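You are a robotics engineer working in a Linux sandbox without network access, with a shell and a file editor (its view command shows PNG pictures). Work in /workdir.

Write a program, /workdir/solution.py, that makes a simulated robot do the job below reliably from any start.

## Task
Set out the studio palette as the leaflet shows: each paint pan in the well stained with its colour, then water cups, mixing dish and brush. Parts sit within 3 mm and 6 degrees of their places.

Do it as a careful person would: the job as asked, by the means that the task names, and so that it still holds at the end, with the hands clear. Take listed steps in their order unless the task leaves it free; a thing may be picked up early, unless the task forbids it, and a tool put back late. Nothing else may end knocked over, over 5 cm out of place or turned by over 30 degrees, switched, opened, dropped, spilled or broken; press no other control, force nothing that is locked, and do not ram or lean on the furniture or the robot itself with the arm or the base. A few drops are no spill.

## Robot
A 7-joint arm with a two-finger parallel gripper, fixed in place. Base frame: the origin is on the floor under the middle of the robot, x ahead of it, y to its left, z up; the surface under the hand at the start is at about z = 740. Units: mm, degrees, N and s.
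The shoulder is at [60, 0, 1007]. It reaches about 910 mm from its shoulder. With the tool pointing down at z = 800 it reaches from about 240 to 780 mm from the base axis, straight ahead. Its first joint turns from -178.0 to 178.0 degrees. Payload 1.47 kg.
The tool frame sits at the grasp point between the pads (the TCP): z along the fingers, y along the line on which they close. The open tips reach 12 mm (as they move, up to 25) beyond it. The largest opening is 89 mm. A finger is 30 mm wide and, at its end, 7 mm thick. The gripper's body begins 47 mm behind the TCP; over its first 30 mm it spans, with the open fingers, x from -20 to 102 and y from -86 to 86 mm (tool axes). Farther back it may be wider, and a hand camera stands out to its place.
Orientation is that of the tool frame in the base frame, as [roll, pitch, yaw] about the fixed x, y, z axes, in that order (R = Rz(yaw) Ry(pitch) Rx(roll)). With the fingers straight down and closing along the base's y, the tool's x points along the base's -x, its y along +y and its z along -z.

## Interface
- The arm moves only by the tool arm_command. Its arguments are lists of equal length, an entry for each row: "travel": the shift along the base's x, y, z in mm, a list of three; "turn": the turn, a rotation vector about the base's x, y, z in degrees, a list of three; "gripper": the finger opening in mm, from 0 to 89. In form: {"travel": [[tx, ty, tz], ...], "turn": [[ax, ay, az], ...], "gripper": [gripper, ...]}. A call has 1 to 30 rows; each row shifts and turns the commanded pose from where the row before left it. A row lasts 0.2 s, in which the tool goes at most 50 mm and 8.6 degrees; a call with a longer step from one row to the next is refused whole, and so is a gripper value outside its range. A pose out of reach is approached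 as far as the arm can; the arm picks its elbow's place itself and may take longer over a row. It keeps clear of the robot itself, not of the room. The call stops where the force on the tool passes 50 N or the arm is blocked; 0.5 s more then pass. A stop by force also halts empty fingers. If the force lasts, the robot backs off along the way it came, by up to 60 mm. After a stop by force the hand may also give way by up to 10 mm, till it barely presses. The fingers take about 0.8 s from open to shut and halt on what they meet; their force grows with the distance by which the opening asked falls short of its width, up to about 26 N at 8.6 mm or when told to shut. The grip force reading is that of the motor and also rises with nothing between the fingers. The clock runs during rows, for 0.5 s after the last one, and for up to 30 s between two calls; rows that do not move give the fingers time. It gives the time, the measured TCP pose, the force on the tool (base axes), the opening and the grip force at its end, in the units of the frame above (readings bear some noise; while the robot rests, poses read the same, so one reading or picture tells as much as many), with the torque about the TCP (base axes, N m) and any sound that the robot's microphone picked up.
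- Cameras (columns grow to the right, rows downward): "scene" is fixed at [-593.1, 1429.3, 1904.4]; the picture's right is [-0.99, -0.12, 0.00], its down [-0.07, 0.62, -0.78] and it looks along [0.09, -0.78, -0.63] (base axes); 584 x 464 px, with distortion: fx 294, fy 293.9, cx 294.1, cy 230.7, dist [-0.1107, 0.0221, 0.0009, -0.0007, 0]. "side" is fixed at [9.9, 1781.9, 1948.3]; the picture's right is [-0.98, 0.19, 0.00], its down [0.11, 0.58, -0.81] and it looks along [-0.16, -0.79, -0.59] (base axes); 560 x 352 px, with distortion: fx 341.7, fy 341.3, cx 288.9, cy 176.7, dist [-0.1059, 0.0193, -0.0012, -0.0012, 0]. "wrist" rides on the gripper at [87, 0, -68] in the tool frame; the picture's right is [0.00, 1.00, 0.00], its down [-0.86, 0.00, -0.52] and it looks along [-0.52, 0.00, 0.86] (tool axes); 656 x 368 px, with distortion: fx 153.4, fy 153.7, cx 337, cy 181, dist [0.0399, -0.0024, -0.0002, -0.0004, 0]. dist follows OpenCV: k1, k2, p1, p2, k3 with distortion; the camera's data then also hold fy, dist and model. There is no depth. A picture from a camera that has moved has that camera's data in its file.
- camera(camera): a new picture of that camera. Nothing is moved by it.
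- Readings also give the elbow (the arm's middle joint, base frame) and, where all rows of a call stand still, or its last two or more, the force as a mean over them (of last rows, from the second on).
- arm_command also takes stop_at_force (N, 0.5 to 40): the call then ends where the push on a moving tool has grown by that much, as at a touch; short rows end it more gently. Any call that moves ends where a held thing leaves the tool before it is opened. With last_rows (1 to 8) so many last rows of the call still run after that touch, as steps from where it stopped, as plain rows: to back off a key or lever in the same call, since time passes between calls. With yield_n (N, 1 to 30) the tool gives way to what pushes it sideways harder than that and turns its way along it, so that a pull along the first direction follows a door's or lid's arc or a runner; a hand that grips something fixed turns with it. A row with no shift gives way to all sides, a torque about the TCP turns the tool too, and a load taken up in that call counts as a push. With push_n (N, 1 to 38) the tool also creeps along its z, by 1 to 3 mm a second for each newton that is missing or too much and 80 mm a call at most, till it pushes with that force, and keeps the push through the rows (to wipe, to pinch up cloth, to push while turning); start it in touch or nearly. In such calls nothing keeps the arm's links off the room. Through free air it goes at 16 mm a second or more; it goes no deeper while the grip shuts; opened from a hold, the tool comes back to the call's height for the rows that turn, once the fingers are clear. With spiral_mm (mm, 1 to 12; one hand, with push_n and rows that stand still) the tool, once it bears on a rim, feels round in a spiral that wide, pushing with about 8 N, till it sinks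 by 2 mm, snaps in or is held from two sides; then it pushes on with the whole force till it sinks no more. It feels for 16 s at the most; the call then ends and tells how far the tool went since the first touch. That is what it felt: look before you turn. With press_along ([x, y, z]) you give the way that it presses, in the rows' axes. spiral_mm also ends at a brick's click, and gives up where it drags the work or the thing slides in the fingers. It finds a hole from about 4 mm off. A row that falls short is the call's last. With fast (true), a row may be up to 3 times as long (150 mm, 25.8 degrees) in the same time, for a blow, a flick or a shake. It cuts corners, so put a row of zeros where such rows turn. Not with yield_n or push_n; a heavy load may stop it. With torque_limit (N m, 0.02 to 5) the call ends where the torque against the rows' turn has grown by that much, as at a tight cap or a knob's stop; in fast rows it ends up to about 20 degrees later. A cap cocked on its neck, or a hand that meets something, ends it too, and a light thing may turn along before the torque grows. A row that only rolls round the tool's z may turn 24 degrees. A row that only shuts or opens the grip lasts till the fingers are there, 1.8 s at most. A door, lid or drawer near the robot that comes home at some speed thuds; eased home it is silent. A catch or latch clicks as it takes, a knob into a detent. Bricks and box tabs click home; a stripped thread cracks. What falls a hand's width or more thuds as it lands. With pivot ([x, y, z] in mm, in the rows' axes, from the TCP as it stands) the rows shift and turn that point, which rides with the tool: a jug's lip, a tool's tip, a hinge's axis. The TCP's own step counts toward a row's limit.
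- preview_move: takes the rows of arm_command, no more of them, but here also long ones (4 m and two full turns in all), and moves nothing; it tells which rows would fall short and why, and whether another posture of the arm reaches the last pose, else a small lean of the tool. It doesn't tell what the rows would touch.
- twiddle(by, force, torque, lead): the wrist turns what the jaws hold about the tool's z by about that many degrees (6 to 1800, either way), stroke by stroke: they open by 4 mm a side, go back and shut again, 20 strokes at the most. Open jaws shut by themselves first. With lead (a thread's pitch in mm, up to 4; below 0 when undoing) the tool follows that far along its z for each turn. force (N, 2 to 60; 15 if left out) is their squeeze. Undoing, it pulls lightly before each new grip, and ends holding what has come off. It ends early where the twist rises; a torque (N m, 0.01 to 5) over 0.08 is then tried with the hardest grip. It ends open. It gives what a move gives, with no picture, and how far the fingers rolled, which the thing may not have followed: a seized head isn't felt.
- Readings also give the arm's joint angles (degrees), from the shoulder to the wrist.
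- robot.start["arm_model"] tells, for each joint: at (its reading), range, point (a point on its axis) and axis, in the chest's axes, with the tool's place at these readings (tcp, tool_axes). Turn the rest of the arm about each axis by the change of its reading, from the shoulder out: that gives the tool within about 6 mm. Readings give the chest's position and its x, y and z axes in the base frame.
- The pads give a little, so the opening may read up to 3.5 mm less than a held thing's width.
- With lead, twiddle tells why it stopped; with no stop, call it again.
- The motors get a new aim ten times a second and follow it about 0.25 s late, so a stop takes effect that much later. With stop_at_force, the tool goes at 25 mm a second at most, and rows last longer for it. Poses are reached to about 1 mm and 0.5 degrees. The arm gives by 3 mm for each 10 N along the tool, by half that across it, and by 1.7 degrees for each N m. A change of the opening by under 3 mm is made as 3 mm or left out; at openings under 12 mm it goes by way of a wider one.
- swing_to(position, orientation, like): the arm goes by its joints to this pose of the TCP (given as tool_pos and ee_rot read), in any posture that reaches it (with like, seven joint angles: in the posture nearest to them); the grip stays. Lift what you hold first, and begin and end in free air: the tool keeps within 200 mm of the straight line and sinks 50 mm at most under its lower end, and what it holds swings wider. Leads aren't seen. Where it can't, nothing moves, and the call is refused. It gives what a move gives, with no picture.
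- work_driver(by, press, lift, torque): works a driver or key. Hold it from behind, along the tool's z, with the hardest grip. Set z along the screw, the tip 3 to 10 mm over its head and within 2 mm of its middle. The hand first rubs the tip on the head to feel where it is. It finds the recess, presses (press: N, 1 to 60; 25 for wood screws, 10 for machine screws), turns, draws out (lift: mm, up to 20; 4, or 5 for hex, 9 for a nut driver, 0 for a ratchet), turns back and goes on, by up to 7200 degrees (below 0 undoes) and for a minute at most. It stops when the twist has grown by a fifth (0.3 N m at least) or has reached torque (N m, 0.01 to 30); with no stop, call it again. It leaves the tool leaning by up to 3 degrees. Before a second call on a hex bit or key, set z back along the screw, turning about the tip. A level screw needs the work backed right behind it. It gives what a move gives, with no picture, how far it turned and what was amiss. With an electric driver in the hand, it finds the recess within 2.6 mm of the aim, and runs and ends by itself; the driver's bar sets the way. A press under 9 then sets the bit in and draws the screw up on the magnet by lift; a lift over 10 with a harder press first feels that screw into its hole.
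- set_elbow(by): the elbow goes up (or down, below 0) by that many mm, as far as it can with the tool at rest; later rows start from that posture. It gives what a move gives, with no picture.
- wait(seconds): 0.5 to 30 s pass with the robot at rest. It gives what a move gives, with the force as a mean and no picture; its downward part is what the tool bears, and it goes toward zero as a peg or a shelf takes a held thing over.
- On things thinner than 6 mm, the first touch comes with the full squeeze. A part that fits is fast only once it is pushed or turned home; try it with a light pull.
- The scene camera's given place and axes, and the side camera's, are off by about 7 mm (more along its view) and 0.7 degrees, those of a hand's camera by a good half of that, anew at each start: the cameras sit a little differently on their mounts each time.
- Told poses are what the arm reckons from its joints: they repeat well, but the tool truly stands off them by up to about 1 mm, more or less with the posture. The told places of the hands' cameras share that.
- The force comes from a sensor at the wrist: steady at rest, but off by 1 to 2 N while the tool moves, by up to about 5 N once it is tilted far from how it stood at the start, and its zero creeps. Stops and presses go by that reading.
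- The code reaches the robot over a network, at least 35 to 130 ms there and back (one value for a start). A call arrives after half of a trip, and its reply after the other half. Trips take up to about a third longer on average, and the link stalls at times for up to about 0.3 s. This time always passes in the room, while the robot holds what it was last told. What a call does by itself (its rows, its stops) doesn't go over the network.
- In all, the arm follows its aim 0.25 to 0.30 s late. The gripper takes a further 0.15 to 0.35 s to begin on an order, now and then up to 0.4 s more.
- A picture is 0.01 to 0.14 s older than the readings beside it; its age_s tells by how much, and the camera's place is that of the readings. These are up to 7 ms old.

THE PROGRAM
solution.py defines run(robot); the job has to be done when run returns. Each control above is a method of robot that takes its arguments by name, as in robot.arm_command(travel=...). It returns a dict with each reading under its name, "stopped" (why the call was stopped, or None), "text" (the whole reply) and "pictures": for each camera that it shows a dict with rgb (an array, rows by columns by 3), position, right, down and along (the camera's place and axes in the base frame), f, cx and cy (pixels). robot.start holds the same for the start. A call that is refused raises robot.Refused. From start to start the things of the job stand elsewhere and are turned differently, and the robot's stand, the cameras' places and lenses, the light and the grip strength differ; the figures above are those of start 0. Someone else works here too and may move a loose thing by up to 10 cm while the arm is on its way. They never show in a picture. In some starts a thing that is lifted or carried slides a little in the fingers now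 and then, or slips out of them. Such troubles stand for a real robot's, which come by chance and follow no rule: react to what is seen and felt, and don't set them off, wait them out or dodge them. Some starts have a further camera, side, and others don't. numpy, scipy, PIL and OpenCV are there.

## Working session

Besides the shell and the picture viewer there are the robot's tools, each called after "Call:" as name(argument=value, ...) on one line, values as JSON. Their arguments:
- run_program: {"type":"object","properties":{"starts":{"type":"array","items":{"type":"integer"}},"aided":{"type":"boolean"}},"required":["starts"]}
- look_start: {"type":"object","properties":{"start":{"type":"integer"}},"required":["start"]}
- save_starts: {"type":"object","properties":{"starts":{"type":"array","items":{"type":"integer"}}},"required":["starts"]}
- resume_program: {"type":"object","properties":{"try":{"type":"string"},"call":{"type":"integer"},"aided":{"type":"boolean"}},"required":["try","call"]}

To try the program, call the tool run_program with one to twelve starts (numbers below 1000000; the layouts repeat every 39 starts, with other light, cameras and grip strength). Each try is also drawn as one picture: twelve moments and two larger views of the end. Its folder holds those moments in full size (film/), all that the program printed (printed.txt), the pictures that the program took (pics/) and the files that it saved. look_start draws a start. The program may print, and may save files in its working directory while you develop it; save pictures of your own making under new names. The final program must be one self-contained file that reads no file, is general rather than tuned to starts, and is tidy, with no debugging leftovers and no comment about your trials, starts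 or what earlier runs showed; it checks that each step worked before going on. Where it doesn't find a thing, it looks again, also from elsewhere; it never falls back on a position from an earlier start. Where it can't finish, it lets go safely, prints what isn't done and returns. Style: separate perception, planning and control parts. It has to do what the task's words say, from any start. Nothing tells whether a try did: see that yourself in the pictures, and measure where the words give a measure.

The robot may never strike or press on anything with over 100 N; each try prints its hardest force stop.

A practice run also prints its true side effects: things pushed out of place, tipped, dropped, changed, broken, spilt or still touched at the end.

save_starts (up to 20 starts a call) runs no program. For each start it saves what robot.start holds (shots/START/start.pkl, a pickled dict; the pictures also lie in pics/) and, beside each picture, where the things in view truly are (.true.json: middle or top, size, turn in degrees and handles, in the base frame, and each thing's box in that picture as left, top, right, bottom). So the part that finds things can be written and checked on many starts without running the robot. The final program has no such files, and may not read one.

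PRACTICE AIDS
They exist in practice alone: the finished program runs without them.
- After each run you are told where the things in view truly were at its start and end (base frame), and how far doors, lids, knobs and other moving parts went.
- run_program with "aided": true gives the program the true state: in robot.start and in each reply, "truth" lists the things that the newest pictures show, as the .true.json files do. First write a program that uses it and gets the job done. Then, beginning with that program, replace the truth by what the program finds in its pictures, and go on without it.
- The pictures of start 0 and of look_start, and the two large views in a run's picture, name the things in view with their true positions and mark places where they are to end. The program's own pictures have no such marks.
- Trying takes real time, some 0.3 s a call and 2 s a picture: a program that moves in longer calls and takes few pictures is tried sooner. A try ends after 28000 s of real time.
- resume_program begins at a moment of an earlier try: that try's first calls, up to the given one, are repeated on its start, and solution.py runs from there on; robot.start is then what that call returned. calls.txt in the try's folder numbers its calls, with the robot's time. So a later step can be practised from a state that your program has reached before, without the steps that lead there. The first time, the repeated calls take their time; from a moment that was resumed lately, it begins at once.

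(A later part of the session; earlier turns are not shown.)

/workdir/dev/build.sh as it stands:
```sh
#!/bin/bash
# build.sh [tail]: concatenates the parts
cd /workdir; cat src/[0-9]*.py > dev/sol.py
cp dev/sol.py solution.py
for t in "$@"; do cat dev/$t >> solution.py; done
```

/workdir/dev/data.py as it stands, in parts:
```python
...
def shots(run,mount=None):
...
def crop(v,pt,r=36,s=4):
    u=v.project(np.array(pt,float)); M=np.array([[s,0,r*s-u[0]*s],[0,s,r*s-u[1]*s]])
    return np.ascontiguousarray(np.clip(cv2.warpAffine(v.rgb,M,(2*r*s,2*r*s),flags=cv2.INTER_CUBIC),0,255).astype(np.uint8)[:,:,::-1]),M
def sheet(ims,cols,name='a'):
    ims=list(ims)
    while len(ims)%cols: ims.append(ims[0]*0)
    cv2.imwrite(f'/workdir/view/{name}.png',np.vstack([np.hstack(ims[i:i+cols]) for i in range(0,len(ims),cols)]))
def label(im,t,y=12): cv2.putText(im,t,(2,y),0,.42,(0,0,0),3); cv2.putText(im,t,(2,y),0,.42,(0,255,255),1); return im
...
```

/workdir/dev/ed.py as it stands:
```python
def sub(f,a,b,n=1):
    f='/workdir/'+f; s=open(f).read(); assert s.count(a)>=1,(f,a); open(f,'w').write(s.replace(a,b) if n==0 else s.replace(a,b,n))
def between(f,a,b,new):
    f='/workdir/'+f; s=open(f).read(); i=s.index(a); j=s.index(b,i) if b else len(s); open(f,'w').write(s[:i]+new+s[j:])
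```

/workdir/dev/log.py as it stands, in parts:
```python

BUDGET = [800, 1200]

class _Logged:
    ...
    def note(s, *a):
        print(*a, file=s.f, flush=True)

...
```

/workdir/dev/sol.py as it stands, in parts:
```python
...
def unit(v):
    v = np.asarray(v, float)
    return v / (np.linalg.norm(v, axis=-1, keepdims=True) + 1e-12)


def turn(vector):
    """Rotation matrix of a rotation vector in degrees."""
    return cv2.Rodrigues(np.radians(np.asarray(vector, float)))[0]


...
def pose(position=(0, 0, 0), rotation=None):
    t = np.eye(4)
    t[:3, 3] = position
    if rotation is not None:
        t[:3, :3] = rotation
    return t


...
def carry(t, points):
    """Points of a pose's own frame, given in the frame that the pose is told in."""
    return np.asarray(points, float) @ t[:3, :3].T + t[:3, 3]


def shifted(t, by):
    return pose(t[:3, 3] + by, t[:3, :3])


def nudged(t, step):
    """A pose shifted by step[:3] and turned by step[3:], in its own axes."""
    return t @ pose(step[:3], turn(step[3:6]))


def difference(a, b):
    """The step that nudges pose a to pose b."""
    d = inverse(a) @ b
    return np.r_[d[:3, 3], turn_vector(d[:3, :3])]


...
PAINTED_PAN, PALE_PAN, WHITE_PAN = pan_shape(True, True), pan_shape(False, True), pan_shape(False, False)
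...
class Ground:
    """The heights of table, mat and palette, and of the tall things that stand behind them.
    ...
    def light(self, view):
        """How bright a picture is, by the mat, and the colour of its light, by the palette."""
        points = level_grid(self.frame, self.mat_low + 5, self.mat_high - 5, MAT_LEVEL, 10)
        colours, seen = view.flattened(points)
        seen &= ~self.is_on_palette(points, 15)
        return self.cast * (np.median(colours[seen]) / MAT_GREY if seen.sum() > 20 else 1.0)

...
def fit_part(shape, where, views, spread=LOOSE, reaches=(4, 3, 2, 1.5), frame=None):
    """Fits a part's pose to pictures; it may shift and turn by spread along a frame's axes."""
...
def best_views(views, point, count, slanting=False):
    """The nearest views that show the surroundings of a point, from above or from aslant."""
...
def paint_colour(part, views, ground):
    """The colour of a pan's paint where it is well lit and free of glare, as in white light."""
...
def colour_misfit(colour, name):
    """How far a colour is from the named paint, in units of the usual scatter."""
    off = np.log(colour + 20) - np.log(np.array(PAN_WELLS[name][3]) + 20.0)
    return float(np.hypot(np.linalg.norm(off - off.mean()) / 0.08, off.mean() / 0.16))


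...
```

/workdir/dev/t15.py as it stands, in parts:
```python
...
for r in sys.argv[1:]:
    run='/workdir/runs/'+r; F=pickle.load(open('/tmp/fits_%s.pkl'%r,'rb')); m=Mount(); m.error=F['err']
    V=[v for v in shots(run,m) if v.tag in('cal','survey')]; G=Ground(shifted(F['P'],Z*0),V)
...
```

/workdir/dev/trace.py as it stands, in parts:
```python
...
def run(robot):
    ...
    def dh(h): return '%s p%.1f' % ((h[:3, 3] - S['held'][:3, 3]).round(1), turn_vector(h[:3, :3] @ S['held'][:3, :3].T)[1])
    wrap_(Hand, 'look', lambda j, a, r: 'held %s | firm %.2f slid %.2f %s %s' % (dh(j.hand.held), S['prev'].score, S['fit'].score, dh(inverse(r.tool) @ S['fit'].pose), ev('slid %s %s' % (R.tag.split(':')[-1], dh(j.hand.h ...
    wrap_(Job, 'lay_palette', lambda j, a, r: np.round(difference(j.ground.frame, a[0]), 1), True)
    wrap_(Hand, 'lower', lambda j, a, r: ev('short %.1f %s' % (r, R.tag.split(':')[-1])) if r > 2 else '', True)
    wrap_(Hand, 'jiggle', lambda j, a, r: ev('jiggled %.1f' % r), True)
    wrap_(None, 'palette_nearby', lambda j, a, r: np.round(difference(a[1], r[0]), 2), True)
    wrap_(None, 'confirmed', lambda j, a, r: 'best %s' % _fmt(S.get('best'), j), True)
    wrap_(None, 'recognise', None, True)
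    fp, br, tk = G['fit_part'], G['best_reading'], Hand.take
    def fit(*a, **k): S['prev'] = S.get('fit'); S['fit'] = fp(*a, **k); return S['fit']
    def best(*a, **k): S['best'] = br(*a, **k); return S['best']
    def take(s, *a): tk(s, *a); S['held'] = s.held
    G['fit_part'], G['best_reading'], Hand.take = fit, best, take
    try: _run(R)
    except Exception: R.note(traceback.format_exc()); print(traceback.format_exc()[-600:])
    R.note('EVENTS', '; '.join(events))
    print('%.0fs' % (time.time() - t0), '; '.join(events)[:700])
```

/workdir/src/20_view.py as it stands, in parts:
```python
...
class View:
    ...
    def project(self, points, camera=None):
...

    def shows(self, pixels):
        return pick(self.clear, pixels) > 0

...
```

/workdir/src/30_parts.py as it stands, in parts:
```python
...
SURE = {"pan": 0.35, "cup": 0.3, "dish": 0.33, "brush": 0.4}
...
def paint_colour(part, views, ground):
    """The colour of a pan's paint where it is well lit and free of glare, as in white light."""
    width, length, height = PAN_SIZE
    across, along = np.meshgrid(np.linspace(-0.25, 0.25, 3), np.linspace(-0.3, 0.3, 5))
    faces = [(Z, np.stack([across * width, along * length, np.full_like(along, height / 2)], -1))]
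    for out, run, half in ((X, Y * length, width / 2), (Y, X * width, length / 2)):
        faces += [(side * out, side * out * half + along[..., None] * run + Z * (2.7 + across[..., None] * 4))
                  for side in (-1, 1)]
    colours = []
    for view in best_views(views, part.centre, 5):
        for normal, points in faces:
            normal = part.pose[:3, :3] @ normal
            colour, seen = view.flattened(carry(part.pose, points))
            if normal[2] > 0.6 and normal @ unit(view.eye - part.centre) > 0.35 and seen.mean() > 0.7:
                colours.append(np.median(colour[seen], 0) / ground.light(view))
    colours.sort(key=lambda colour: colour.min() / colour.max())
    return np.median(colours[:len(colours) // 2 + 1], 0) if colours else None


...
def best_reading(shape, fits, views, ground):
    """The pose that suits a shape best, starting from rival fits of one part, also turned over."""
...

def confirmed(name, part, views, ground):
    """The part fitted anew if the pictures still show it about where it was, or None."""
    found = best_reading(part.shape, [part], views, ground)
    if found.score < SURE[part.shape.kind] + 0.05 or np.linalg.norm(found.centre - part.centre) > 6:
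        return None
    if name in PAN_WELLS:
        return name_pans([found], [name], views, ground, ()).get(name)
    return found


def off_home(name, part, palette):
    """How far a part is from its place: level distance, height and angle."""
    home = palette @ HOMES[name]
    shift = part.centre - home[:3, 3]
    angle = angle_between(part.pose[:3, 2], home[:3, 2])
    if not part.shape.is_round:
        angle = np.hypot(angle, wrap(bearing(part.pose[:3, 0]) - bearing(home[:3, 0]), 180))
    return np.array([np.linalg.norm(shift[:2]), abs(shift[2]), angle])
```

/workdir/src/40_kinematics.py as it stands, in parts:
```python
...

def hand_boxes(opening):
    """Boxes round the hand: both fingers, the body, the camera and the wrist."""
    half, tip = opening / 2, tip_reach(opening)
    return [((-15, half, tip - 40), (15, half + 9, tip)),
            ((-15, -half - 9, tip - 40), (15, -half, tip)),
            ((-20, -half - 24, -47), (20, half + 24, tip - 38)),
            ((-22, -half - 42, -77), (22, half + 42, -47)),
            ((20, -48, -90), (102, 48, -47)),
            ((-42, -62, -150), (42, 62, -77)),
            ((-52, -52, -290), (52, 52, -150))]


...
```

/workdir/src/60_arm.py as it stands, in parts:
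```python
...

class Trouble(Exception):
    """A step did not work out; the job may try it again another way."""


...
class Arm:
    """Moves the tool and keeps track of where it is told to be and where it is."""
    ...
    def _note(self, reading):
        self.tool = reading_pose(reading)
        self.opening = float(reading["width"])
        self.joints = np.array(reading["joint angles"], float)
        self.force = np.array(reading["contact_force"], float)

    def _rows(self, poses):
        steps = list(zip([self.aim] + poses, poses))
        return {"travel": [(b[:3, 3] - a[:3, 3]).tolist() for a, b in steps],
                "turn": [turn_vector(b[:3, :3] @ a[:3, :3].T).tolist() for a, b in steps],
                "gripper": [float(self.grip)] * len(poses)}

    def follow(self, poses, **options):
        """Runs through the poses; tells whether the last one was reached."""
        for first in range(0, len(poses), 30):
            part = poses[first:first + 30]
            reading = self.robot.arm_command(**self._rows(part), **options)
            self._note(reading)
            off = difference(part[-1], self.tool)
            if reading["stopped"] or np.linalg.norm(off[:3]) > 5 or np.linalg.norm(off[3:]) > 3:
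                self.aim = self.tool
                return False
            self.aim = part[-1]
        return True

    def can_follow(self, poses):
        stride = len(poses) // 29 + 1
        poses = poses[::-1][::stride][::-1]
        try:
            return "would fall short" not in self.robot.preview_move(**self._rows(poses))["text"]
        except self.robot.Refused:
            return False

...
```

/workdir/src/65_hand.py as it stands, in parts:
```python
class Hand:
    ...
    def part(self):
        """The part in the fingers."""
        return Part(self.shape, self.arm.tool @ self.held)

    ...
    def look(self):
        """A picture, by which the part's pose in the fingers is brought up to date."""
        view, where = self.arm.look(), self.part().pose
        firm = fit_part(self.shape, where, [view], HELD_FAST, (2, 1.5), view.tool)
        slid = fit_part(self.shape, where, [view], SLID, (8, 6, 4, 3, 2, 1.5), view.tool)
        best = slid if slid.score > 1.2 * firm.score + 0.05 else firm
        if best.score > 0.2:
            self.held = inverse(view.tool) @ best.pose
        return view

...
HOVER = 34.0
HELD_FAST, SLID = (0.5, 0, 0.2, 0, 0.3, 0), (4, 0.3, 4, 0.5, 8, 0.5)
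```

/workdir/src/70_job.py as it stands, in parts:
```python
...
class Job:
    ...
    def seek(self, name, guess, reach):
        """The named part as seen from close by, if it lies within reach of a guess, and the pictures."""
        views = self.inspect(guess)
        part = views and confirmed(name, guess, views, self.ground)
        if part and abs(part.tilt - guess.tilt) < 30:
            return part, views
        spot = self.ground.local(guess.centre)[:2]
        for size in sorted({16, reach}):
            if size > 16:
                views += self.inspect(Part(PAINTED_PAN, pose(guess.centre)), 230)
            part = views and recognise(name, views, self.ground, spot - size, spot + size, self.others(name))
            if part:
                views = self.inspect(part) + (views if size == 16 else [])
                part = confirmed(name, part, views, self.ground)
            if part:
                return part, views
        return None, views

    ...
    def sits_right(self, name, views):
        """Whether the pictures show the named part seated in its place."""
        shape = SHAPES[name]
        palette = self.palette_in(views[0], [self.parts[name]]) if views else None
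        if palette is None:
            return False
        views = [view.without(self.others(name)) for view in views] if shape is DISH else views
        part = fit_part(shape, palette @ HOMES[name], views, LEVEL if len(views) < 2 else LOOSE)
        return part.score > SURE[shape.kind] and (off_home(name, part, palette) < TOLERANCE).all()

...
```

```bash
cd /workdir && cat > dev/lg.sh <<'E'
#!/bin/bash
# lg.sh run from to : compact log between two call numbers
python3 - "$@" <<'P'
import sys,re
r,a,b=sys.argv[1],int(sys.argv[2]),int(sys.argv[3]); n=0
for l in open('/workdir/runs/'+r+'/log.txt'):
    m=re.match(r'  #(\d+)',l)
    if m: n=int(m[1])
    if a<=n<=b:
        l=re.sub(r' q \[[^\]]*\]','',l) if len(sys.argv)<5 else l
        l=re.sub(r' \d+s arm_c','',l); l=re.sub(r'stopped in row (\d+): the force on the tool changed.*',r'STOP\1',l); l=l.replace("{'stop_at_force': ",'sf').replace(', ',' ').replace('mean force','mF')
        print(l.rstrip()[:190])
P
E
chmod +x dev/lg.sh; dev/lg.sh 012_start0 96 142; grep EVENTS runs/012_start0/log.txt | cut -c700-2500
```

```text
  #97 11  [400.7 -219.9 818.1] [-179.9 0.1 -17.1] F [0.1 0.2 0.3] w 47.2 0.1
  #98 shot 29 pick:grey
>>> take [<pan [351.0 -41.3 -5.0] tilt 0 yaw 253 s0.61> [0.0 0.0 25.6] 38.00] #98 120s
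  #99 1  [400.9 -220.2 796.1] [-179.9 0.1 -17.2] F [0.3 0.3 0.2] w 47.2 0.1
  #100 5 sf4} [401.0 -220.5 784.4] [-179.9 0.1 -17.2] F [0.5 0.1 0.1] w 47.2 0.1
  #101 1  [401.0 -220.6 784.4] [-179.9 0.1 -17.2] F [0.4 0.2 0.5] w 38.0 26.0 mF: [0.18 0.21 0.25]
  #102 3  [400.8 -220.3 804.4] [-179.9 0.1 -17.2] F [0.0 0.2 0.1] w 38.0 25.8
<<< take None [3.1 0.0 25.5]
<< pick <plan 0.8 w38 tz[0.0 0.0 -1.0] home>
>> put_home [grey <plan 0.8 w38 tz[0.0 0.0 -1.0] home>] #102 123s
  #104 17  [514.7 36.7 804.8] [-179.9 0.1 90.1] F [-0.2 0.4 -0.8] w 38.0 25.3
  #105 shot 30 put_home:grey
<<< look V held [-0.1  0.  -0. ] p0.0 | firm 0.39 slid 0.39 [-0.1  0.  -0. ] p0.1
<<< palette_nearby [[445.6 130.4 763.9] 0.98] [ 0.04  0.2   0.    0.    0.   -0.04]
  #106 1  [514.7 36.5 805.0] [-179.9 0.1 90.1] F [0.3 -0.1 -0.2] w 38.0 26.1
  #107 11 sf4} [515.6 36.2 795.4] [-180.0 0.1 90.0] F [1.7 -0.7 0.5] w 38.0 26.2 STOP11
<<< lower 5.04
  #108 1  [517.1 35.4 804.8] [-179.9 0.1 90.1] F [0.7 -0.2 0.0] w 38.0 25.8
  #109 shot 31 put_home:grey
<<< look V held [-0.1 -0.  -0. ] p0.0 | firm 0.39 slid 0.39 [-0.1 -0.  -0. ] p-0.1
<<< palette_nearby [[445.4 130.2 763.9] 0.99] [ 0.23 -0.02  0.    0.    0.   -0.02]
  #110 1  [517.2 35.4 804.7] [-179.9 0.1 90.1] F [0.1 0.1 0.0] w 38.0 26.0
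  #111 11 sf4} [517.2 35.3 790.2] [-179.9 0.1 90.1] F [0.0 -0.4 1.6] w 38.0 26.1
<<< lower -0.16
  #112 1  [517.1 35.4 789.4] [-179.9 0.1 90.1] F [0.0 0.2 0.4] w 46.8 0.0 mF: [0.08 -0.01 0.55]
  #113 3  [516.7 35.1 801.5] [-180.0 0.1 90.1] F [0.0 0.0 0.0] w 46.8 0.0
  #114 1  [516.5 35.1 823.6] [-180.0 0.1 90.1] F [0.0 0.2 -0.1] w 46.8 0.1
<< put_home None
  #115 shot 32 set_out:grey
<<< palette_nearby [[445.3 130.2 763.9] 0.99] [ 0.19 -0.14  0.    0.    0.   -0.04]
<< sits_right True grey <pan [92.1 71.9 1.0] tilt 0 yaw -0 s0.43> [0.2 0.  0.4]
< set_out None
> set_out [black] #115 134s
>> seek [black <pan [-296.0 -150.5 -5.0] tilt 0 yaw 178 s0.60> 128] #115 134s
  #117 10  [298.7 415.0 814.4] [179.8 0.1 111.5] F [0.5 0.4 0.3] w 88.8 0.0
  #118 shot 33 seek:black
  #120 14  [282.5 425.1 814.0] [-179.9 0.0 11.4] F [0.3 -0.3 -0.2] w 88.8 0.0
  #121 shot 34 seek:black
<<< confirmed <pan [-295.7 -150.3 -5.0] tilt 0 yaw 178 s0.57> best <pan [-295.7 -150.3 -5.0] tilt 0 yaw 178 s0.57>
<< seek [<pan [-295.7 -150.3 -5.0] tilt 0 yaw 178 s0.57> [V V]]
>> pick [black <pan [-295.7 -150.3 -5.0] tilt 0 yaw 178 s0.57> [V V]] #121 138s
  #123 13  [294.3 427.0 818.7] [179.8 -0.1 88.1] F [0.1 0.0 -0.4] w 47.2 0.0
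  #124 shot 35 pick:black
>>> take [<pan [-295.6 -150.3 -5.0] tilt 0 yaw 178 s0.65> [0.0 0.0 25.6] 38.00] #124 141s
  #125 1  [294.1 426.8 796.8] [179.8 -0.1 88.0] F [0.4 0.0 -0.2] w 47.2 0.0
  #126 5 sf4} [293.9 426.8 784.8] [179.8 -0.1 88.0] F [0.1 -0.1 0.2] w 47.2 0.0
  #127 1  [293.9 426.8 785.0] [179.8 -0.1 88.0] F [0.1 -0.3 0.3] w 38.0 26.0 mF: [0.2 -0.06 0.31]
  #128 3  [294.6 427.2 804.6] [179.8 -0.1 88.0] F [0.3 0.2 -0.2] w 38.0 25.7
<<< take None [-0.9 0.0 25.9]
<< pick <plan 0.9 w38 tz[0.0 0.0 -1.0] home>
>> put_home [black <plan 0.9 w38 tz[0.0 0.0 -1.0] home>] #128 143s
  #130 12  [516.0 87.4 805.9] [179.9 0.1 89.9] F [0.3 -0.2 0.1] w 38.0 26.0
  #131 shot 36 put_home:black
<<< look V held [-0.2  0.  -0. ] p-0.0 | firm 0.57 slid 0.56 [-1.2  0.   0.7] p-2.5
<<< palette_nearby [[445.2 130.5 763.9] 0.98] [-0.09 -0.24  0.    0.    0.   -0.03]
  #132 1  [515.9 87.3 805.9] [179.9 0.1 89.9] F [-0.1 -0.2 -0.2] w 38.0 26.6
  #133 11 sf4} [516.3 85.3 794.8] [179.9 0.2 89.9] F [1.0 -2.8 0.0] w 38.0 25.8 STOP11
<<< lower 4.08
  #134 1  [516.8 86.7 805.8] [179.9 -0.3 90.4] F [0.4 -0.1 -0.1] w 38.0 25.9
  #135 shot 37 put_home:black
<<< look V held [-0.3  0.  -0.1] p-0.1 | firm 0.57 slid 0.56 [-1.3  0.   0.7] p-2.6
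<<< palette_nearby [[445.1 130.3 763.9] 0.97] [ 0.05 -0.26  0.    0.    0.   -0.01]
  #136 1  [516.8 86.7 805.7] [179.9 -0.3 90.3] F [0.3 -0.2 -0.4] w 38.0 26.6
  #137 11 sf4} [516.7 86.3 796.2] [179.7 -0.1 90.1] F [0.2 -1.8 1.5] w 38.0 26.2 STOP11
<<< lower 5.51
  #138 1 {'push_n': 8 'spiral_mm': 3.5 'press_along': [0.0 0.0 -1.0]} [513.6 81.4 791.0] [179.4 -0.7 90.8] F [0.6 -1.0 1.2] w 38.0 25.2 mF: [0.42 -2.07 6.8] the tool went since the first tou
<<< jiggle 0.31
  #139 1  [513.5 81.4 791.0] [179.4 -0.7 90.8] F [0.5 -0.1 0.2] w 46.8 0.1 mF: [0.48 -0.45 0.18]
  #140 3  [513.4 81.3 803.0] [179.3 -0.7 90.8] F [0.4 -0.1 0.1] w 46.8 0.1
  #141 1  [513.7 81.6 825.1] [179.3 -0.7 90.8] F [0.2 -0.1 -0.2] w 46.8 0.0
<< put_home None
  #142 shot 38 set_out:black
<<< palette_nearby [[442.5 128.0 763.9] 0.95] [ 2.36 -2.88  0.    0.    0.   -0.56]
<<< lay_palette None [ 2.4 -2.9  0.   0.   0.  -0.6]
<< sits_right True black <pan [49.4 68.2 1.0] tilt 0 yaw 1 s0.51> [0.6 0.  1.4]
< set_out None
> set_out [blue] #142 165s
>> seek [blue <pan [341.3 64.9 -5.0] tilt 0 yaw 147 s0.62> 128] #142 165s
white #283; jiggled -0.2 #284; unseated white #288; short 3.9 beige #312; short 4.2 beige #316; jiggled 0.3 #317; unseated beige #321; staged purple #355; short 3.9 purple #373; slid brown [ 1.5 -0.  -2.7] p-6.9 #400; slid brown [ 1.5 -0.  -2.7] p-6.8 #402; short 9.2 brown #404; slid brown [ 1.6 -0.  -2.7] p-6.8 #406; short 6.1 brown #408; jiggled 4.8 #409; slid brown [ 1.6 -0.  -2.7] p-6.8 #411; slid brown [ 1.5 -0.  -2.7] p-6.8 #413; short 10.4 brown #415; jiggled 4.6 #416; put_home:brown the part does not go in #417; staged brown #423; slid brown [ 1.8  0.  -4.5] p-6.2 #441; slid brown [ 0.8 -0.  -1.7] p-1.8 #443; slid brown [ 0.9 -0.  -1.7] p-1.8 #445; short 2.0 brown #447; survey missing []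 #573; seek:second cup the arm was stopped on its way #650; survey missing [] #728
```

```bash
cd /workdir && grep -m1 "stopped in row" runs/012_start0/log.txt | cut -c140-; dev/lg.sh 012_start0 474 800 | grep -v "^  #\|^=" | head -50;  dev/lg.sh 012_start0 644 651 q
```

```text
-2] stopped in row 9: the force on the tool changed by as much as was asked; the commanded pose now lies on the row's line, as far along as the tool got
<<< confirmed <pan [290.1 70.5 -5.0] tilt 0 yaw 182 s0.60> best <pan [290.1 70.5 -5.0] tilt 0 yaw 182 s0.60>
<< seek [<pan [290.1 70.5 -5.0] tilt 0 yaw 182 s0.60> [V V]]
>> pick [gold <pan [290.1 70.5 -5.0] tilt 0 yaw 182 s0.60> [V V]] #479 516s
>>> take [<pan [290.1 70.6 -5.0] tilt 0 yaw 182 s0.66> [0.0 0.0 26.3] 26.00] #482 518s
<<< take None [0.2 0.0 25.9]
<< pick <plan 2.0 w26 tz[0.0 0.0 -1.0] home>
>> put_home [gold <plan 2.0 w26 tz[0.0 0.0 -1.0] home>] #486 521s
<<< look V held [ 0. -0.  0.] p-0.0 | firm 0.40 slid 0.41 [-0.2 -0.  -1.2] p-3.2
<<< palette_nearby [[424.3 119.3 763.9] 0.99] [-0.48  0.14  0.    0.    0.   -0.01]
<<< lower 0.12
<< put_home None
<<< palette_nearby [[424.5 119.2 763.9] 0.98] [-0.44  0.29  0.    0.    0.   -0.06]
<< sits_right True gold <pan [-36.5 -91.6 1.0] tilt 0 yaw -0 s0.46> [0.2 0.  0.1]
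< set_out None
> set_out [orange] #495 531s
>> seek [orange <pan [190.1 -176.2 -5.0] tilt 0 yaw 130 s0.60> 128] #495 531s
<<< confirmed None best <pan [190.0 -176.4 -5.0] tilt 0 yaw 130 s0.56>
<<< recognise None
<<< recognise <pan [189.9 -176.3 -5.0] tilt 0 yaw 130 s0.56>
<<< confirmed None best <pan [190.0 -176.3 -5.0] tilt 0 yaw 130 s0.56>
<< seek [None [V V]]
>> survey [] #516 555s
<<< recognise <dish [-313.1 46.1 2.0] tilt 0 yaw 189 s0.68>
<<< recognise <brush [-15.4 163.7 3.0] tilt 90 yaw 271 s0.60>
>>> seek [first cup <cup [121.1 189.0 4.6] tilt 1 yaw 92 s0.55> 16] #561 646s
<<<< confirmed <cup [120.9 188.6 4.0] tilt 0 yaw 92 s0.61> best <cup [120.9 188.6 4.0] tilt 0 yaw 92 s0.61>
<<< seek [<cup [120.9 188.6 4.0] tilt 0 yaw 92 s0.61> [V V]]
>>> seek [second cup <cup [186.5 150.6 4.8] tilt 1 yaw 92 s0.49> 16] #567 664s
<<<< confirmed <cup [186.3 150.4 4.0] tilt 0 yaw 92 s0.60> best <cup [186.3 150.4 4.0] tilt 0 yaw 92 s0.60>
<<< seek [<cup [186.3 150.4 4.0] tilt 0 yaw 92 s0.60> [V V]]
<< survey None
>> seek [orange <pan [182.8 -149.5 -5.0] tilt 0 yaw 131 s0.63> 128] #573 668s
<<< confirmed None best <pan [182.9 -150.1 -5.0] tilt 0 yaw 130 s0.53>
<<< recognise None
<<< recognise <pan [182.8 -149.8 -5.0] tilt 0 yaw 130 s0.55>
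<<< confirmed None best <pan [182.9 -149.8 -5.0] tilt 0 yaw 131 s0.55>
<< seek [None [V V]]
>> survey [] #594 693s
<<< recognise <dish [-313.2 45.7 2.0] tilt 0 yaw 189 s0.71>
<<< recognise <brush [-16.0 163.6 3.0] tilt 89 yaw 88 s0.57>
>>> seek [first cup <cup [120.7 188.5 4.7] tilt 1 yaw 92 s0.53> 16] #639 787s
<<<< confirmed <cup [120.9 188.4 4.0] tilt 0 yaw 92 s0.63> best <cup [120.9 188.4 4.0] tilt 0 yaw 92 s0.63>
<<< seek [<cup [120.9 188.4 4.0] tilt 0 yaw 92 s0.63> [V V]]
>>> seek [second cup <cup [185.8 150.7 4.2] tilt 0 yaw 92 s0.47> 16] #645 854s
!!! seek TROUBLE the arm was stopped on its way
!! survey TROUBLE the arm was stopped on its way
>> free_the_hand [orange] #650 860s
<< free_the_hand None
>> seek [orange <pan [183.0 -149.9 -5.0] tilt 0 yaw 131 s0.57> 128] #650 860s
<<< confirmed None best <pan [183.0 -150.0 -5.0] tilt 0 yaw 130 s0.56>
  #644 14  [598.5 -23.4 817.4] [179.7 -0.1 49.1] F [0.4 -0.3 -0.2] w 88.4 0.1 q [-39 31 41 110 -26 48 -34]
  #645 shot 171 seek:first cup
<<<< confirmed <cup [120.9 188.4 4.0] tilt 0 yaw 92 s0.63> best <cup [120.9 188.4 4.0] tilt 0 yaw 92 s0.63>
<<< seek [<cup [120.9 188.4 4.0] tilt 0 yaw 92 s0.63> [V V]]
>>> seek [second cup <cup [185.8 150.7 4.2] tilt 0 yaw 92 s0.47> 16] #645 854s
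  #647 2  [557.5 -85.7 817.1] [179.6 0.0 42.0] F [0.8 -0.1 -0.6] w 88.4 0.0 q [-48 24 40 119 -22 44 -36]
  #648 shot 172 seek:second cup
  #650 14  [562.5 -61.4 817.7] [179.9 0.0 -58.3] F [0.5 -0.4 -0.4] w 88.4 0.1 q [-29 20 22 119 -11 43 59]
!!! seek TROUBLE the arm was stopped on its way
!! survey TROUBLE the arm was stopped on its way
>> free_the_hand [orange] #650 860s
<< free_the_hand None
>> seek [orange <pan [183.0 -149.9 -5.0] tilt 0 yaw 131 s0.57> 128] #650 860s
```

```bash
cd /workdir/dev && export OMP_NUM_THREADS=1 && cat > t27.py <<'E'
from data import *
r='../runs/012_start0'; V=shots(r); P=pose((445.4,130.4,763.9),turn(Z*-90.0)); G=Ground(P,V[:23])
O=[v for v in V if v.tag=='seek:orange'][:7]
p=fit_part(PAINTED_PAN,P@pose((190.0,-176.3,-5),turn(Z*130)),O[:2]); print(p.score)
ims=[]
for v in best_views(V[:23],p.centre,3)+O:
    c=paint_colour(p,[v],G)
    if c is not None: print(v.tag,G.light(v).round(2),c.round(),{n:round(colour_misfit(c,n),1) for n in ('orange','gold','red','beige')})
    ims.append(crop(v,p.centre,r=40,s=3)[0])
sheet(ims,5)
E
python3 t27.py
```

```text
0.5699381548739503
survey: [0.98 1.01 1.01] [163.  79.  33.] {'orange': 3.2, 'gold': 4.3, 'red': 7.6, 'beige': 9.0}
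survey: [0.99 1.02 1.02] [231. 133.  81.] {'orange': 6.0, 'gold': 6.0, 'red': 8.6, 'beige': 5.2}
find_palette: [0.93 0.96 0.96] [216. 111.  51.] {'orange': 3.2, 'gold': 4.1, 'red': 8.0, 'beige': 8.0}
seek:orange [1.01 1.03 1.04] [173. 117.  97.] {'orange': 9.4, 'gold': 9.0, 'red': 10.1, 'beige': 2.5}
seek:orange [1.   1.02 1.03] [137.  64.  18.] {'orange': 2.9, 'gold': 4.3, 'red': 8.4, 'beige': 10.9}
seek:orange [1.12 1.15 1.15] [187.  92.  33.] {'orange': 1.9, 'gold': 3.5, 'red': 8.3, 'beige': 9.7}
seek:orange [1.02 1.05 1.05] [150.  73.  31.] {'orange': 3.6, 'gold': 4.5, 'red': 7.6, 'beige': 8.9}
seek:orange [1.07 1.1  1.11] [177.  88.  38.] {'orange': 3.2, 'gold': 4.2, 'red': 7.7, 'beige': 8.6}
seek:orange [1.01 1.03 1.04] [171. 115.  94.] {'orange': 9.3, 'gold': 8.9, 'red': 10.0, 'beige': 2.7}
seek:orange [0.98 1.01 1.01] [139.  64.  18.] {'orange': 2.9, 'gold': 4.3, 'red': 8.5, 'beige': 11.2}
```

View /workdir/view/a.png

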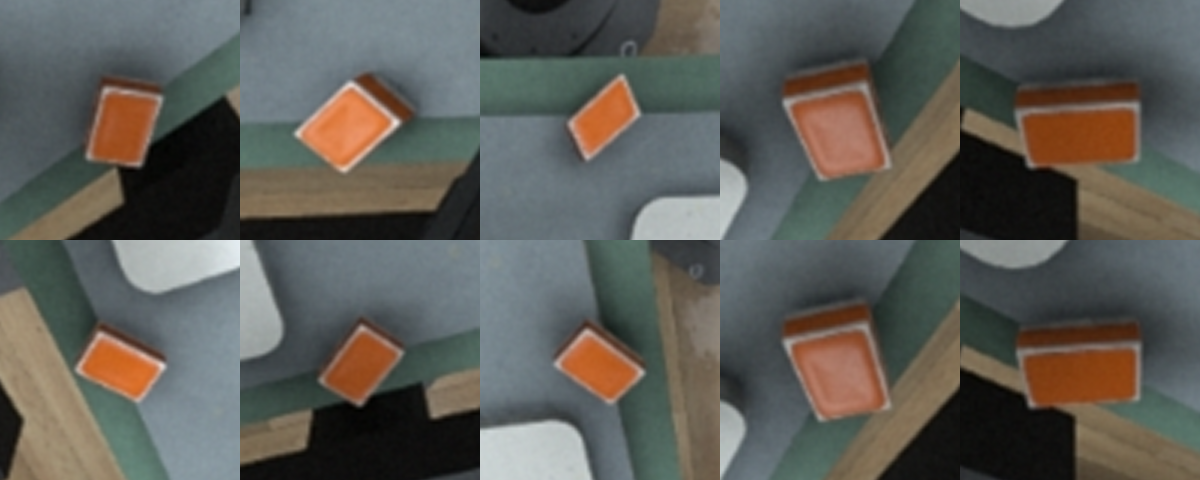

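```bash
cd /workdir/dev && python3 - <<'E'
from ed import *
between('src/60_arm.py','    def follow(self','    def can_follow','''    def follow(self, poses, **options):
        """Runs through the poses; tells whether the last one was reached."""
        for first in range(0, len(poses), 30):
            rows = poses[first:first + 30]
            reading = self.robot.arm_command(**self._rows(rows), **options)
            self._note(reading)
            self.aim = nearest_on([self.aim] + rows, self.tool) if reading["stopped"] else rows[-1]
            off = difference(self.aim, self.tool)
            if not options:
                self.aim = nudged(self.aim, off - np.clip(off, -STICKING, STICKING))
            if reading["stopped"] or np.abs(off).max() > 5:
                return False
        return True

''')
sub('src/60_arm.py','''class Trouble(''','''# How far the arm may come to rest from where it is told to be.
STICKING = np.array([0.6, 0.6, 0.6, 0.35, 0.35, 0.35])


class Trouble(''')
sub('src/40_kinematics.py','''def hand_boxes(''','''def nearest_on(path, tool):
    """The pose on a path of straight pieces that is nearest to the tool."""
    a, b = min(zip(path, path[1:]), key=lambda ends: np.linalg.norm((ends[0] + ends[1] - 2 * tool)[:3, 3]))
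    way = unit(b[:3, 3] - a[:3, 3])
    return shifted(b, way * ((tool - b)[:3, 3] @ way))


def hand_boxes(''')
sub('src/30_parts.py','colours[:len(colours) // 2 + 1]','colours[:(len(colours) + 1) // 2]')
between('src/30_parts.py','def confirmed(','def off_home','''def confirmed(part, views, ground):
    """The part fitted anew if the pictures still show it about where it was, or None."""
    found = best_reading(part.shape, [part], views, ground)
    if found.score < SURE[part.shape.kind] + 0.05 or np.linalg.norm(found.centre - part.centre) > 6:
        return None
    return found


''')
sub('src/70_job.py','confirmed(name, ','confirmed(',0)
sub('src/65_hand.py','''        firm = fit_part(self.shape, where, [view], HELD_FAST, (2, 1.5), view.tool)
        slid = fit_part(self.shape, where, [view], SLID, (8, 6, 4, 3, 2, 1.5), view.tool)
''','''        near = view.above(carry(where, Z * self.shape.half[2])) if self.shape.kind == "pan" else view
        firm = fit_part(self.shape, where, [near], HELD_FAST, (2, 1.5), view.tool)
        slid = fit_part(self.shape, where, [near], SLID, (8, 6, 4, 3, 2, 1.5), view.tool)
''')
sub('src/65_hand.py','(4, 0.3, 4, 0.5, 8, 0.5)','(1.5, 0.3, 4, 0.5, 3, 0.5)')
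sub('src/20_view.py','''    def shows(self''','''    def above(self, point):
        """The same picture down to a little below a point."""
        view = copy.copy(self)
        view.clear = self.clear * (np.arange(len(self.clear)) < self.project(point)[1] + 5)[:, None]
        return view

    def shows(self''')
sub('dev/trace.py',"    fp, br, tk =","""    fo = Arm.follow
    def follow(s, poses, **k):
        r = fo(s, poses, **k); d = difference(poses[-1], s.tool)
        if r and np.abs(d).max() > 1: R.note('    off', d.round(1))
        return r
    Arm.follow = follow
    fp, br, tk =""")
E
cd ..; dev/build.sh log.py trace.py; cd dev; export OMP_NUM_THREADS=1; cat > t28.py <<'E'
from data import *
r='../runs/012_start0'; V=shots(r)
ims=[]
for v in V:
    if v.tag in('set_out:white','set_out:beige') or (v.tag in('put_home:blue','put_home:brown') and len(ims)<40 and v.call in (158,160,166,199,400,441)):
        im,M=crop(v,carry(v.tool,(0,0,25 if 'put' in v.tag else 60)),r=40,s=4); ims.append(label(im,'%s %d'%(v.tag,v.call)))
sheet(ims,4)
E
python3 t28.py; ./lg.sh 012_start0 284 296 | grep -v "^  #"
```

```text
<<< jiggle -0.18
<< put_home None
<<< palette_nearby [[430.3 123.5 763.9] 0.93] [ 0.99 -2.93  0.    0.    0.    0.52]
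<<< lay_palette None [  6.9 -15.1   0.    0.    0.   -0.2]
<< sits_right False white <pan [-114.5 8.2 1.0] tilt 0 yaw 90 s0.34> [0.6 0.  0.2]
>> seek [white <pan [-114.4 8.0 0.8] tilt 1 yaw 269 s0.00> 128] #288 317s
<<< confirmed <pan [-114.6 8.8 1.0] tilt 0 yaw 269 s0.46> best <pan [-114.6 8.8 1.0] tilt 0 yaw 269 s0.46>
<< seek [<pan [-114.6 8.8 1.0] tilt 0 yaw 269 s0.46> [V V]]
< set_out None
> set_out [beige] #294 320s
>> seek [beige <pan [-266.9 -55.1 -5.0] tilt 0 yaw 171 s0.40> 128] #294 320s
```

View /workdir/view/a.png

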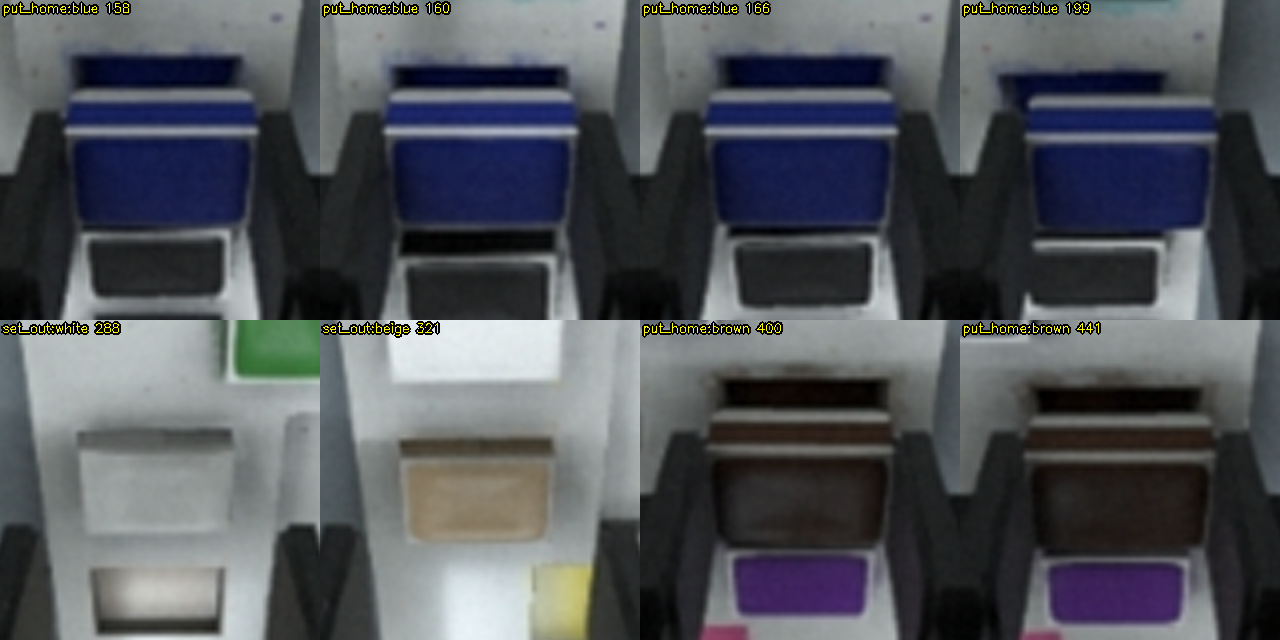

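```bash
cd /workdir/dev && python3 - <<'E'
from ed import *
sub('src/70_job.py','return part.score > SURE[shape.kind] and (off_home','return part.score > 0.7 * SURE[shape.kind] and (off_home')
sub('dev/trace.py',"print('%.0fs' % (time.time() - t0), '; '.join(events)[:700])","print('%.0fs' % (time.time() - t0), '; '.join(events)[:500])")
sub('dev/trace.py',"print(traceback.format_exc()[-600:])","print(traceback.format_exc()[-200:])")
sub('dev/log.py','BUDGET = [800, 1200]','BUDGET = [900, 1500]')
E
cd ..; dev/build.sh log.py trace.py
```

```text
(no output)
```

Call:
run_program(starts=[0,1,4,15], aided=true)

```text
start 0: the program ran to its end; ended at 854 s after 725 calls; force stops 0; side effects: none; picture: runs/013_start0/film.png
truly, at the start (base frame, mm): green paint pan middle [374.0, -117.0, 759.0], turned -11.0 degrees; teal paint pan middle [345.0, -197.0, 759.0], turned 137.0 degrees; blue paint pan middle [510.0, -211.0, 759.0], turned -123.0 degrees; black paint pan middle [295.0, 426.0, 759.0], turned 88.0 degrees; grey paint pan middle [404.0, -221.0, 759.0], turned -17.0 degrees; brown paint pan middle [286.0, 508.0, 756.0], turned 143.0 degrees; purple paint pan middle [259.0, 143.0, 757.0], turned 129.0 degrees; pink paint pan middle [586.0, 335.0, 759.0], turned 26.0 degrees; red paint pan middle [607.0, -137.0, 759.0], turned 146.0 degrees; orange paint pan middle [269.0, -60.0, 759.0], turned -141.0 degrees; gold paint pan middle [516.0, -160.0, 759.0], turned -90.0 degrees; yellow paint pan middle [369.0, 493.0, 759.0], turned -86.0 degrees; beige paint pan middle [390.0, 397.0, 759.0], turned -99.0 degrees; white paint pan middle [465.0, -75.0, 759.0], turned -81.0 degrees; mixing dish middle [479.0, 430.0, 766.0], turned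 -83.0 degrees; small water cup middle [569.0, -72.0, 768.0], turned 162.0 degrees
truly, at the end (base frame, mm): green paint pan middle [517.0, 222.0, 765.0], turned -90.0 degrees; teal paint pan middle [517.0, 176.0, 765.0], turned 90.0 degrees; blue paint pan middle [517.0, 130.0, 765.0], turned -90.0 degrees; black paint pan middle [517.0, 84.0, 765.0], turned 90.0 degrees; brown paint pan middle [468.0, 8.0, 765.0], turned 0.0 degrees; purple paint pan middle [422.0, 8.0, 765.0], turned 180.0 degrees; pink paint pan middle [373.0, 38.0, 765.0], turned -90.0 degrees; red paint pan middle [373.0, 84.0, 765.0], turned 90.0 degrees; orange paint pan middle [373.0, 130.0, 765.0], turned -90.0 degrees; gold paint pan middle [373.0, 176.0, 765.0], turned -90.0 degrees; yellow paint pan middle [373.0, 222.0, 765.0], turned -90.0 degrees; beige paint pan middle [422.0, 252.0, 765.0], turned 180.0 degrees; white paint pan middle [468.0, 252.0, 765.0], turned 0.0 degrees; mixing dish middle [445.0, 160.0, 772.0], turned -90.0 degrees; small water cup middle [421.0, 66.0, 774.0], turned -168.0 degrees; small water cup middle [469.0, 66.0, 774.0], turned -97.0 degrees
The palette is set out.
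1152s short 4.5 grey #107; short 4.5 black #133; staged purple #273; short 4.5 purple #291; staged orange #387; put_home:brush the part could not be lined up #592; staged brush #598; put_home:brush the part could not be lined up #635; staged brush #641; unseated brush #693; doubtful ['gold', 'orange', 'red', 'pink', 'brush'] #693

start 1: the program ran to its end; ended at 1094 s after 839 calls; force stops 0; side effects: none; picture: runs/013_start1/film.png
truly, at the start (base frame, mm): green paint pan middle [609.0, 93.0, 759.0], turned 150.0 degrees; teal paint pan middle [708.0, 94.0, 759.0], turned -171.0 degrees; blue paint pan middle [560.0, 35.0, 759.0], turned 174.0 degrees; black paint pan middle [74.0, 429.0, 756.0], turned -61.0 degrees; grey paint pan middle [639.0, 3.0, 755.0], turned 100.0 degrees; brown paint pan middle [193.0, 370.0, 759.0], turned 88.0 degrees; purple paint pan middle [311.0, 486.0, 759.0], turned 78.0 degrees; pink paint pan middle [341.0, 642.0, 759.0], turned -164.0 degrees; red paint pan middle [541.0, 152.0, 759.0], turned -49.0 degrees; orange paint pan middle [551.0, -52.0, 754.0], turned 136.0 degrees; gold paint pan middle [657.0, 176.0, 759.0], turned -42.0 degrees; yellow paint pan middle [163.0, 530.0, 759.0], turned -49.0 degrees; beige paint pan middle [207.0, 513.0, 759.0], turned 142.0 degrees; white paint pan middle [770.0, 278.0, 753.0], turned 62.0 degrees; mixing dish middle [255.0, 586.0, 766.0], turned -32.0 degrees; small water cup middle [661.0, 320.0, 768.0], turned 39.0 degrees
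truly, at the end (base frame, mm): green paint pan middle [421.0, 452.0, 765.0], turned 135.0 degrees; teal paint pan middle [453.0, 419.0, 765.0], turned 135.0 degrees; blue paint pan middle [486.0, 386.0, 765.0], turned 135.0 degrees; black paint pan middle [518.0, 354.0, 765.0], turned -45.0 degrees; grey paint pan middle [551.0, 322.0, 765.0], turned -45.0 degrees; brown paint pan middle [538.0, 266.0, 765.0], turned 45.0 degrees; purple paint pan middle [505.0, 233.0, 765.0], turned -135.0 degrees; pink paint pan middle [449.0, 220.0, 765.0], turned 135.0 degrees; red paint pan middle [416.0, 252.0, 765.0], turned -45.0 degrees; orange paint pan middle [384.0, 285.0, 765.0], turned 135.0 degrees; gold paint pan middle [352.0, 317.0, 765.0], turned -45.0 degrees; yellow paint pan middle [319.0, 350.0, 765.0], turned -45.0 degrees; beige paint pan middle [333.0, 405.0, 765.0], turned 45.0 degrees; white paint pan middle [365.0, 438.0, 765.0], turned 45.0 degrees; mixing dish middle [255.0, 586.0, 766.0], turned -32.0 degrees; small water cup middle [661.0, 320.0, 768.0], turned 39.0 degrees
s.n > BUDGET[0] or time.time() - s.t0 > BUDGET[1]: raise RuntimeError('dev budget')
                                                          ^^^^^^^^^^^^^^^^^^^^^^^^^^^^^^^^
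RuntimeError: dev budget

1503s put_home:grey the arm was stopped on its way #112; put_home:blue the arm was stopped on its way #192; slid green [ 0.4 -0.   3. ] p-0.8 #270; slid green [ 0.6 -0.   3. ] p-0.9 #272; clear_the_way:white there is no way to grip it #287; staged white #309; staged white #331; survey missing [] #437; survey missing [] #521; short 4.6 beige #545; short 2.5 beige #549; slid pink [0.4 0.  3.6] p-1.1 #709; slid pink [0.2 0.  3.5] p-1.0 #711; doubtful ['beige'] #729; survey missing [] #813

start 4: the program ran to its end; ended at 946 s after 800 calls; force stops 0; side effects: none; picture: runs/013_start4/film.png
truly, at the start (base frame, mm): green paint pan middle [383.0, -359.0, 754.0], turned -41.0 degrees; teal paint pan middle [478.0, -338.0, 759.0], turned 69.0 degrees; blue paint pan middle [435.0, -267.0, 759.0], turned 133.0 degrees; black paint pan middle [240.0, 201.0, 753.0], turned -14.0 degrees; grey paint pan middle [324.0, -253.0, 759.0], turned -177.0 degrees; brown paint pan middle [294.0, 268.0, 759.0], turned -177.0 degrees; purple paint pan middle [596.0, 196.0, 759.0], turned 107.0 degrees; pink paint pan middle [603.0, 304.0, 759.0], turned 63.0 degrees; red paint pan middle [571.0, -308.0, 759.0], turned 127.0 degrees; orange paint pan middle [281.0, -28.0, 759.0], turned -164.0 degrees; gold paint pan middle [498.0, -238.0, 759.0], turned -1.0 degrees; yellow paint pan middle [457.0, 421.0, 748.0], turned -91.0 degrees; beige paint pan middle [390.0, 297.0, 759.0], turned -99.0 degrees; white paint pan middle [394.0, -165.0, 759.0], turned 44.0 degrees; mixing dish middle [500.0, 295.0, 766.0], turned -86.0 degrees; small water cup middle [657.0, -150.0, 759.0], turned 86.0 degrees
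truly, at the end (base frame, mm): green paint pan middle [516.0, 121.0, 765.0], turned -90.0 degrees; teal paint pan middle [516.0, 75.0, 765.0], turned 90.0 degrees; blue paint pan middle [516.0, 29.0, 765.0], turned -90.0 degrees; black paint pan middle [516.0, -17.0, 765.0], turned 90.0 degrees; grey paint pan middle [516.0, -63.0, 765.0], turned -90.0 degrees; brown paint pan middle [466.0, -93.0, 765.0], turned 180.0 degrees; purple paint pan middle [420.0, -93.0, 765.0], turned 180.0 degrees; pink paint pan middle [372.0, -63.0, 765.0], turned 90.0 degrees; red paint pan middle [372.0, -17.0, 765.0], turned 90.0 degrees; orange paint pan middle [372.0, 29.0, 765.0], turned -90.0 degrees; gold paint pan middle [372.0, 76.0, 765.0], turned 90.0 degrees; yellow paint pan middle [373.0, 121.0, 765.0], turned 90.0 degrees; beige paint pan middle [421.0, 151.0, 765.0], turned 180.0 degrees; white paint pan middle [468.0, 151.0, 765.0], turned 0.0 degrees; mixing dish middle [444.0, 59.0, 772.0], turned -90.0 degrees; small water cup middle [420.0, -35.0, 774.0], turned 147.0 degrees
The palette is set out.
1239s staged black #131; staged black #153; short 2.1 teal #215; staged orange #395; short 4.0 red #435; doubtful ['pink'] #477; short 4.6 first cup #501; short 5.3 first cup #505; jiggled 1.1 #506; staged second cup #533; staged second cup #555; doubtful ['brown', 'pink'] #589; doubtful ['pink'] #635; put_home:brush the part could not be lined up #678; staged brush #684; unseated brush #706; doubtful ['green', 'purple', 'orange', 'red', 'pink', 'brush'] #724; unseated brush #792

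start 15: the program ran to its end; ended at 992 s after 840 calls; force stops 0; side effects: none; picture: runs/013_start15/film.png
truly, at the start (base frame, mm): green paint pan middle [484.0, 181.0, 759.0], turned -177.0 degrees; teal paint pan middle [567.0, 133.0, 748.0], turned -35.0 degrees; blue paint pan middle [558.0, 206.0, 759.0], turned -47.0 degrees; black paint pan middle [171.0, 391.0, 754.0], turned 50.0 degrees; grey paint pan middle [641.0, 235.0, 759.0], turned 151.0 degrees; brown paint pan middle [16.0, 539.0, 753.0], turned 46.0 degrees; purple paint pan middle [301.0, 730.0, 759.0], turned -143.0 degrees; pink paint pan middle [170.0, 581.0, 759.0], turned -107.0 degrees; red paint pan middle [305.0, 303.0, 759.0], turned 152.0 degrees; orange paint pan middle [429.0, 209.0, 759.0], turned 49.0 degrees; gold paint pan middle [577.0, 267.0, 759.0], turned -126.0 degrees; yellow paint pan middle [73.0, 742.0, 753.0], turned 173.0 degrees; beige paint pan middle [110.0, 680.0, 759.0], turned -60.0 degrees; white paint pan middle [511.0, 353.0, 759.0], turned 51.0 degrees; mixing dish middle [216.0, 704.0, 766.0], turned -41.0 degrees; small water cup middle [555.0, 400.0, 768.0], turned -55.0 degrees
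truly, at the end (base frame, mm): green paint pan middle [350.0, 594.0, 765.0], turned 135.0 degrees; teal paint pan middle [383.0, 560.0, 765.0], turned -45.0 degrees; blue paint pan middle [414.0, 528.0, 765.0], turned 135.0 degrees; black paint pan middle [447.0, 495.0, 765.0], turned 135.0 degrees; grey paint pan middle [480.0, 463.0, 765.0], turned -45.0 degrees; brown paint pan middle [466.0, 408.0, 765.0], turned -135.0 degrees; purple paint pan middle [434.0, 375.0, 765.0], turned -135.0 degrees; pink paint pan middle [378.0, 362.0, 765.0], turned 135.0 degrees; red paint pan middle [346.0, 394.0, 765.0], turned 135.0 degrees; orange paint pan middle [313.0, 426.0, 765.0], turned 135.0 degrees; gold paint pan middle [281.0, 458.0, 765.0], turned -45.0 degrees; yellow paint pan middle [73.0, 742.0, 753.0], turned 173.0 degrees; beige paint pan middle [262.0, 547.0, 765.0], turned -135.0 degrees; white paint pan middle [294.0, 580.0, 765.0], turned 45.0 degrees; mixing dish middle [343.0, 498.0, 772.0], turned -45.0 degrees; small water cup middle [392.0, 416.0, 774.0], turned -25.0 degrees
Not set out: yellow pan.
1235s staged black #128; staged teal #191; slid green [0.2 0.  2.2] p-1.0 #229; short 2.8 beige #281; staged purple #304; staged brown #348; clear_the_way:yellow there is no way to grip it #379; clear_the_way:yellow there is no way to grip it #388; clear_the_way:yellow there is no way to grip it #397; clear_the_way:yellow there is no way to grip it #406; clear_the_way:yellow there is no way to grip it #415; clear_the_way:yellow there is no way to grip it #424; clear_the_way:yellow there is no way to g
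```

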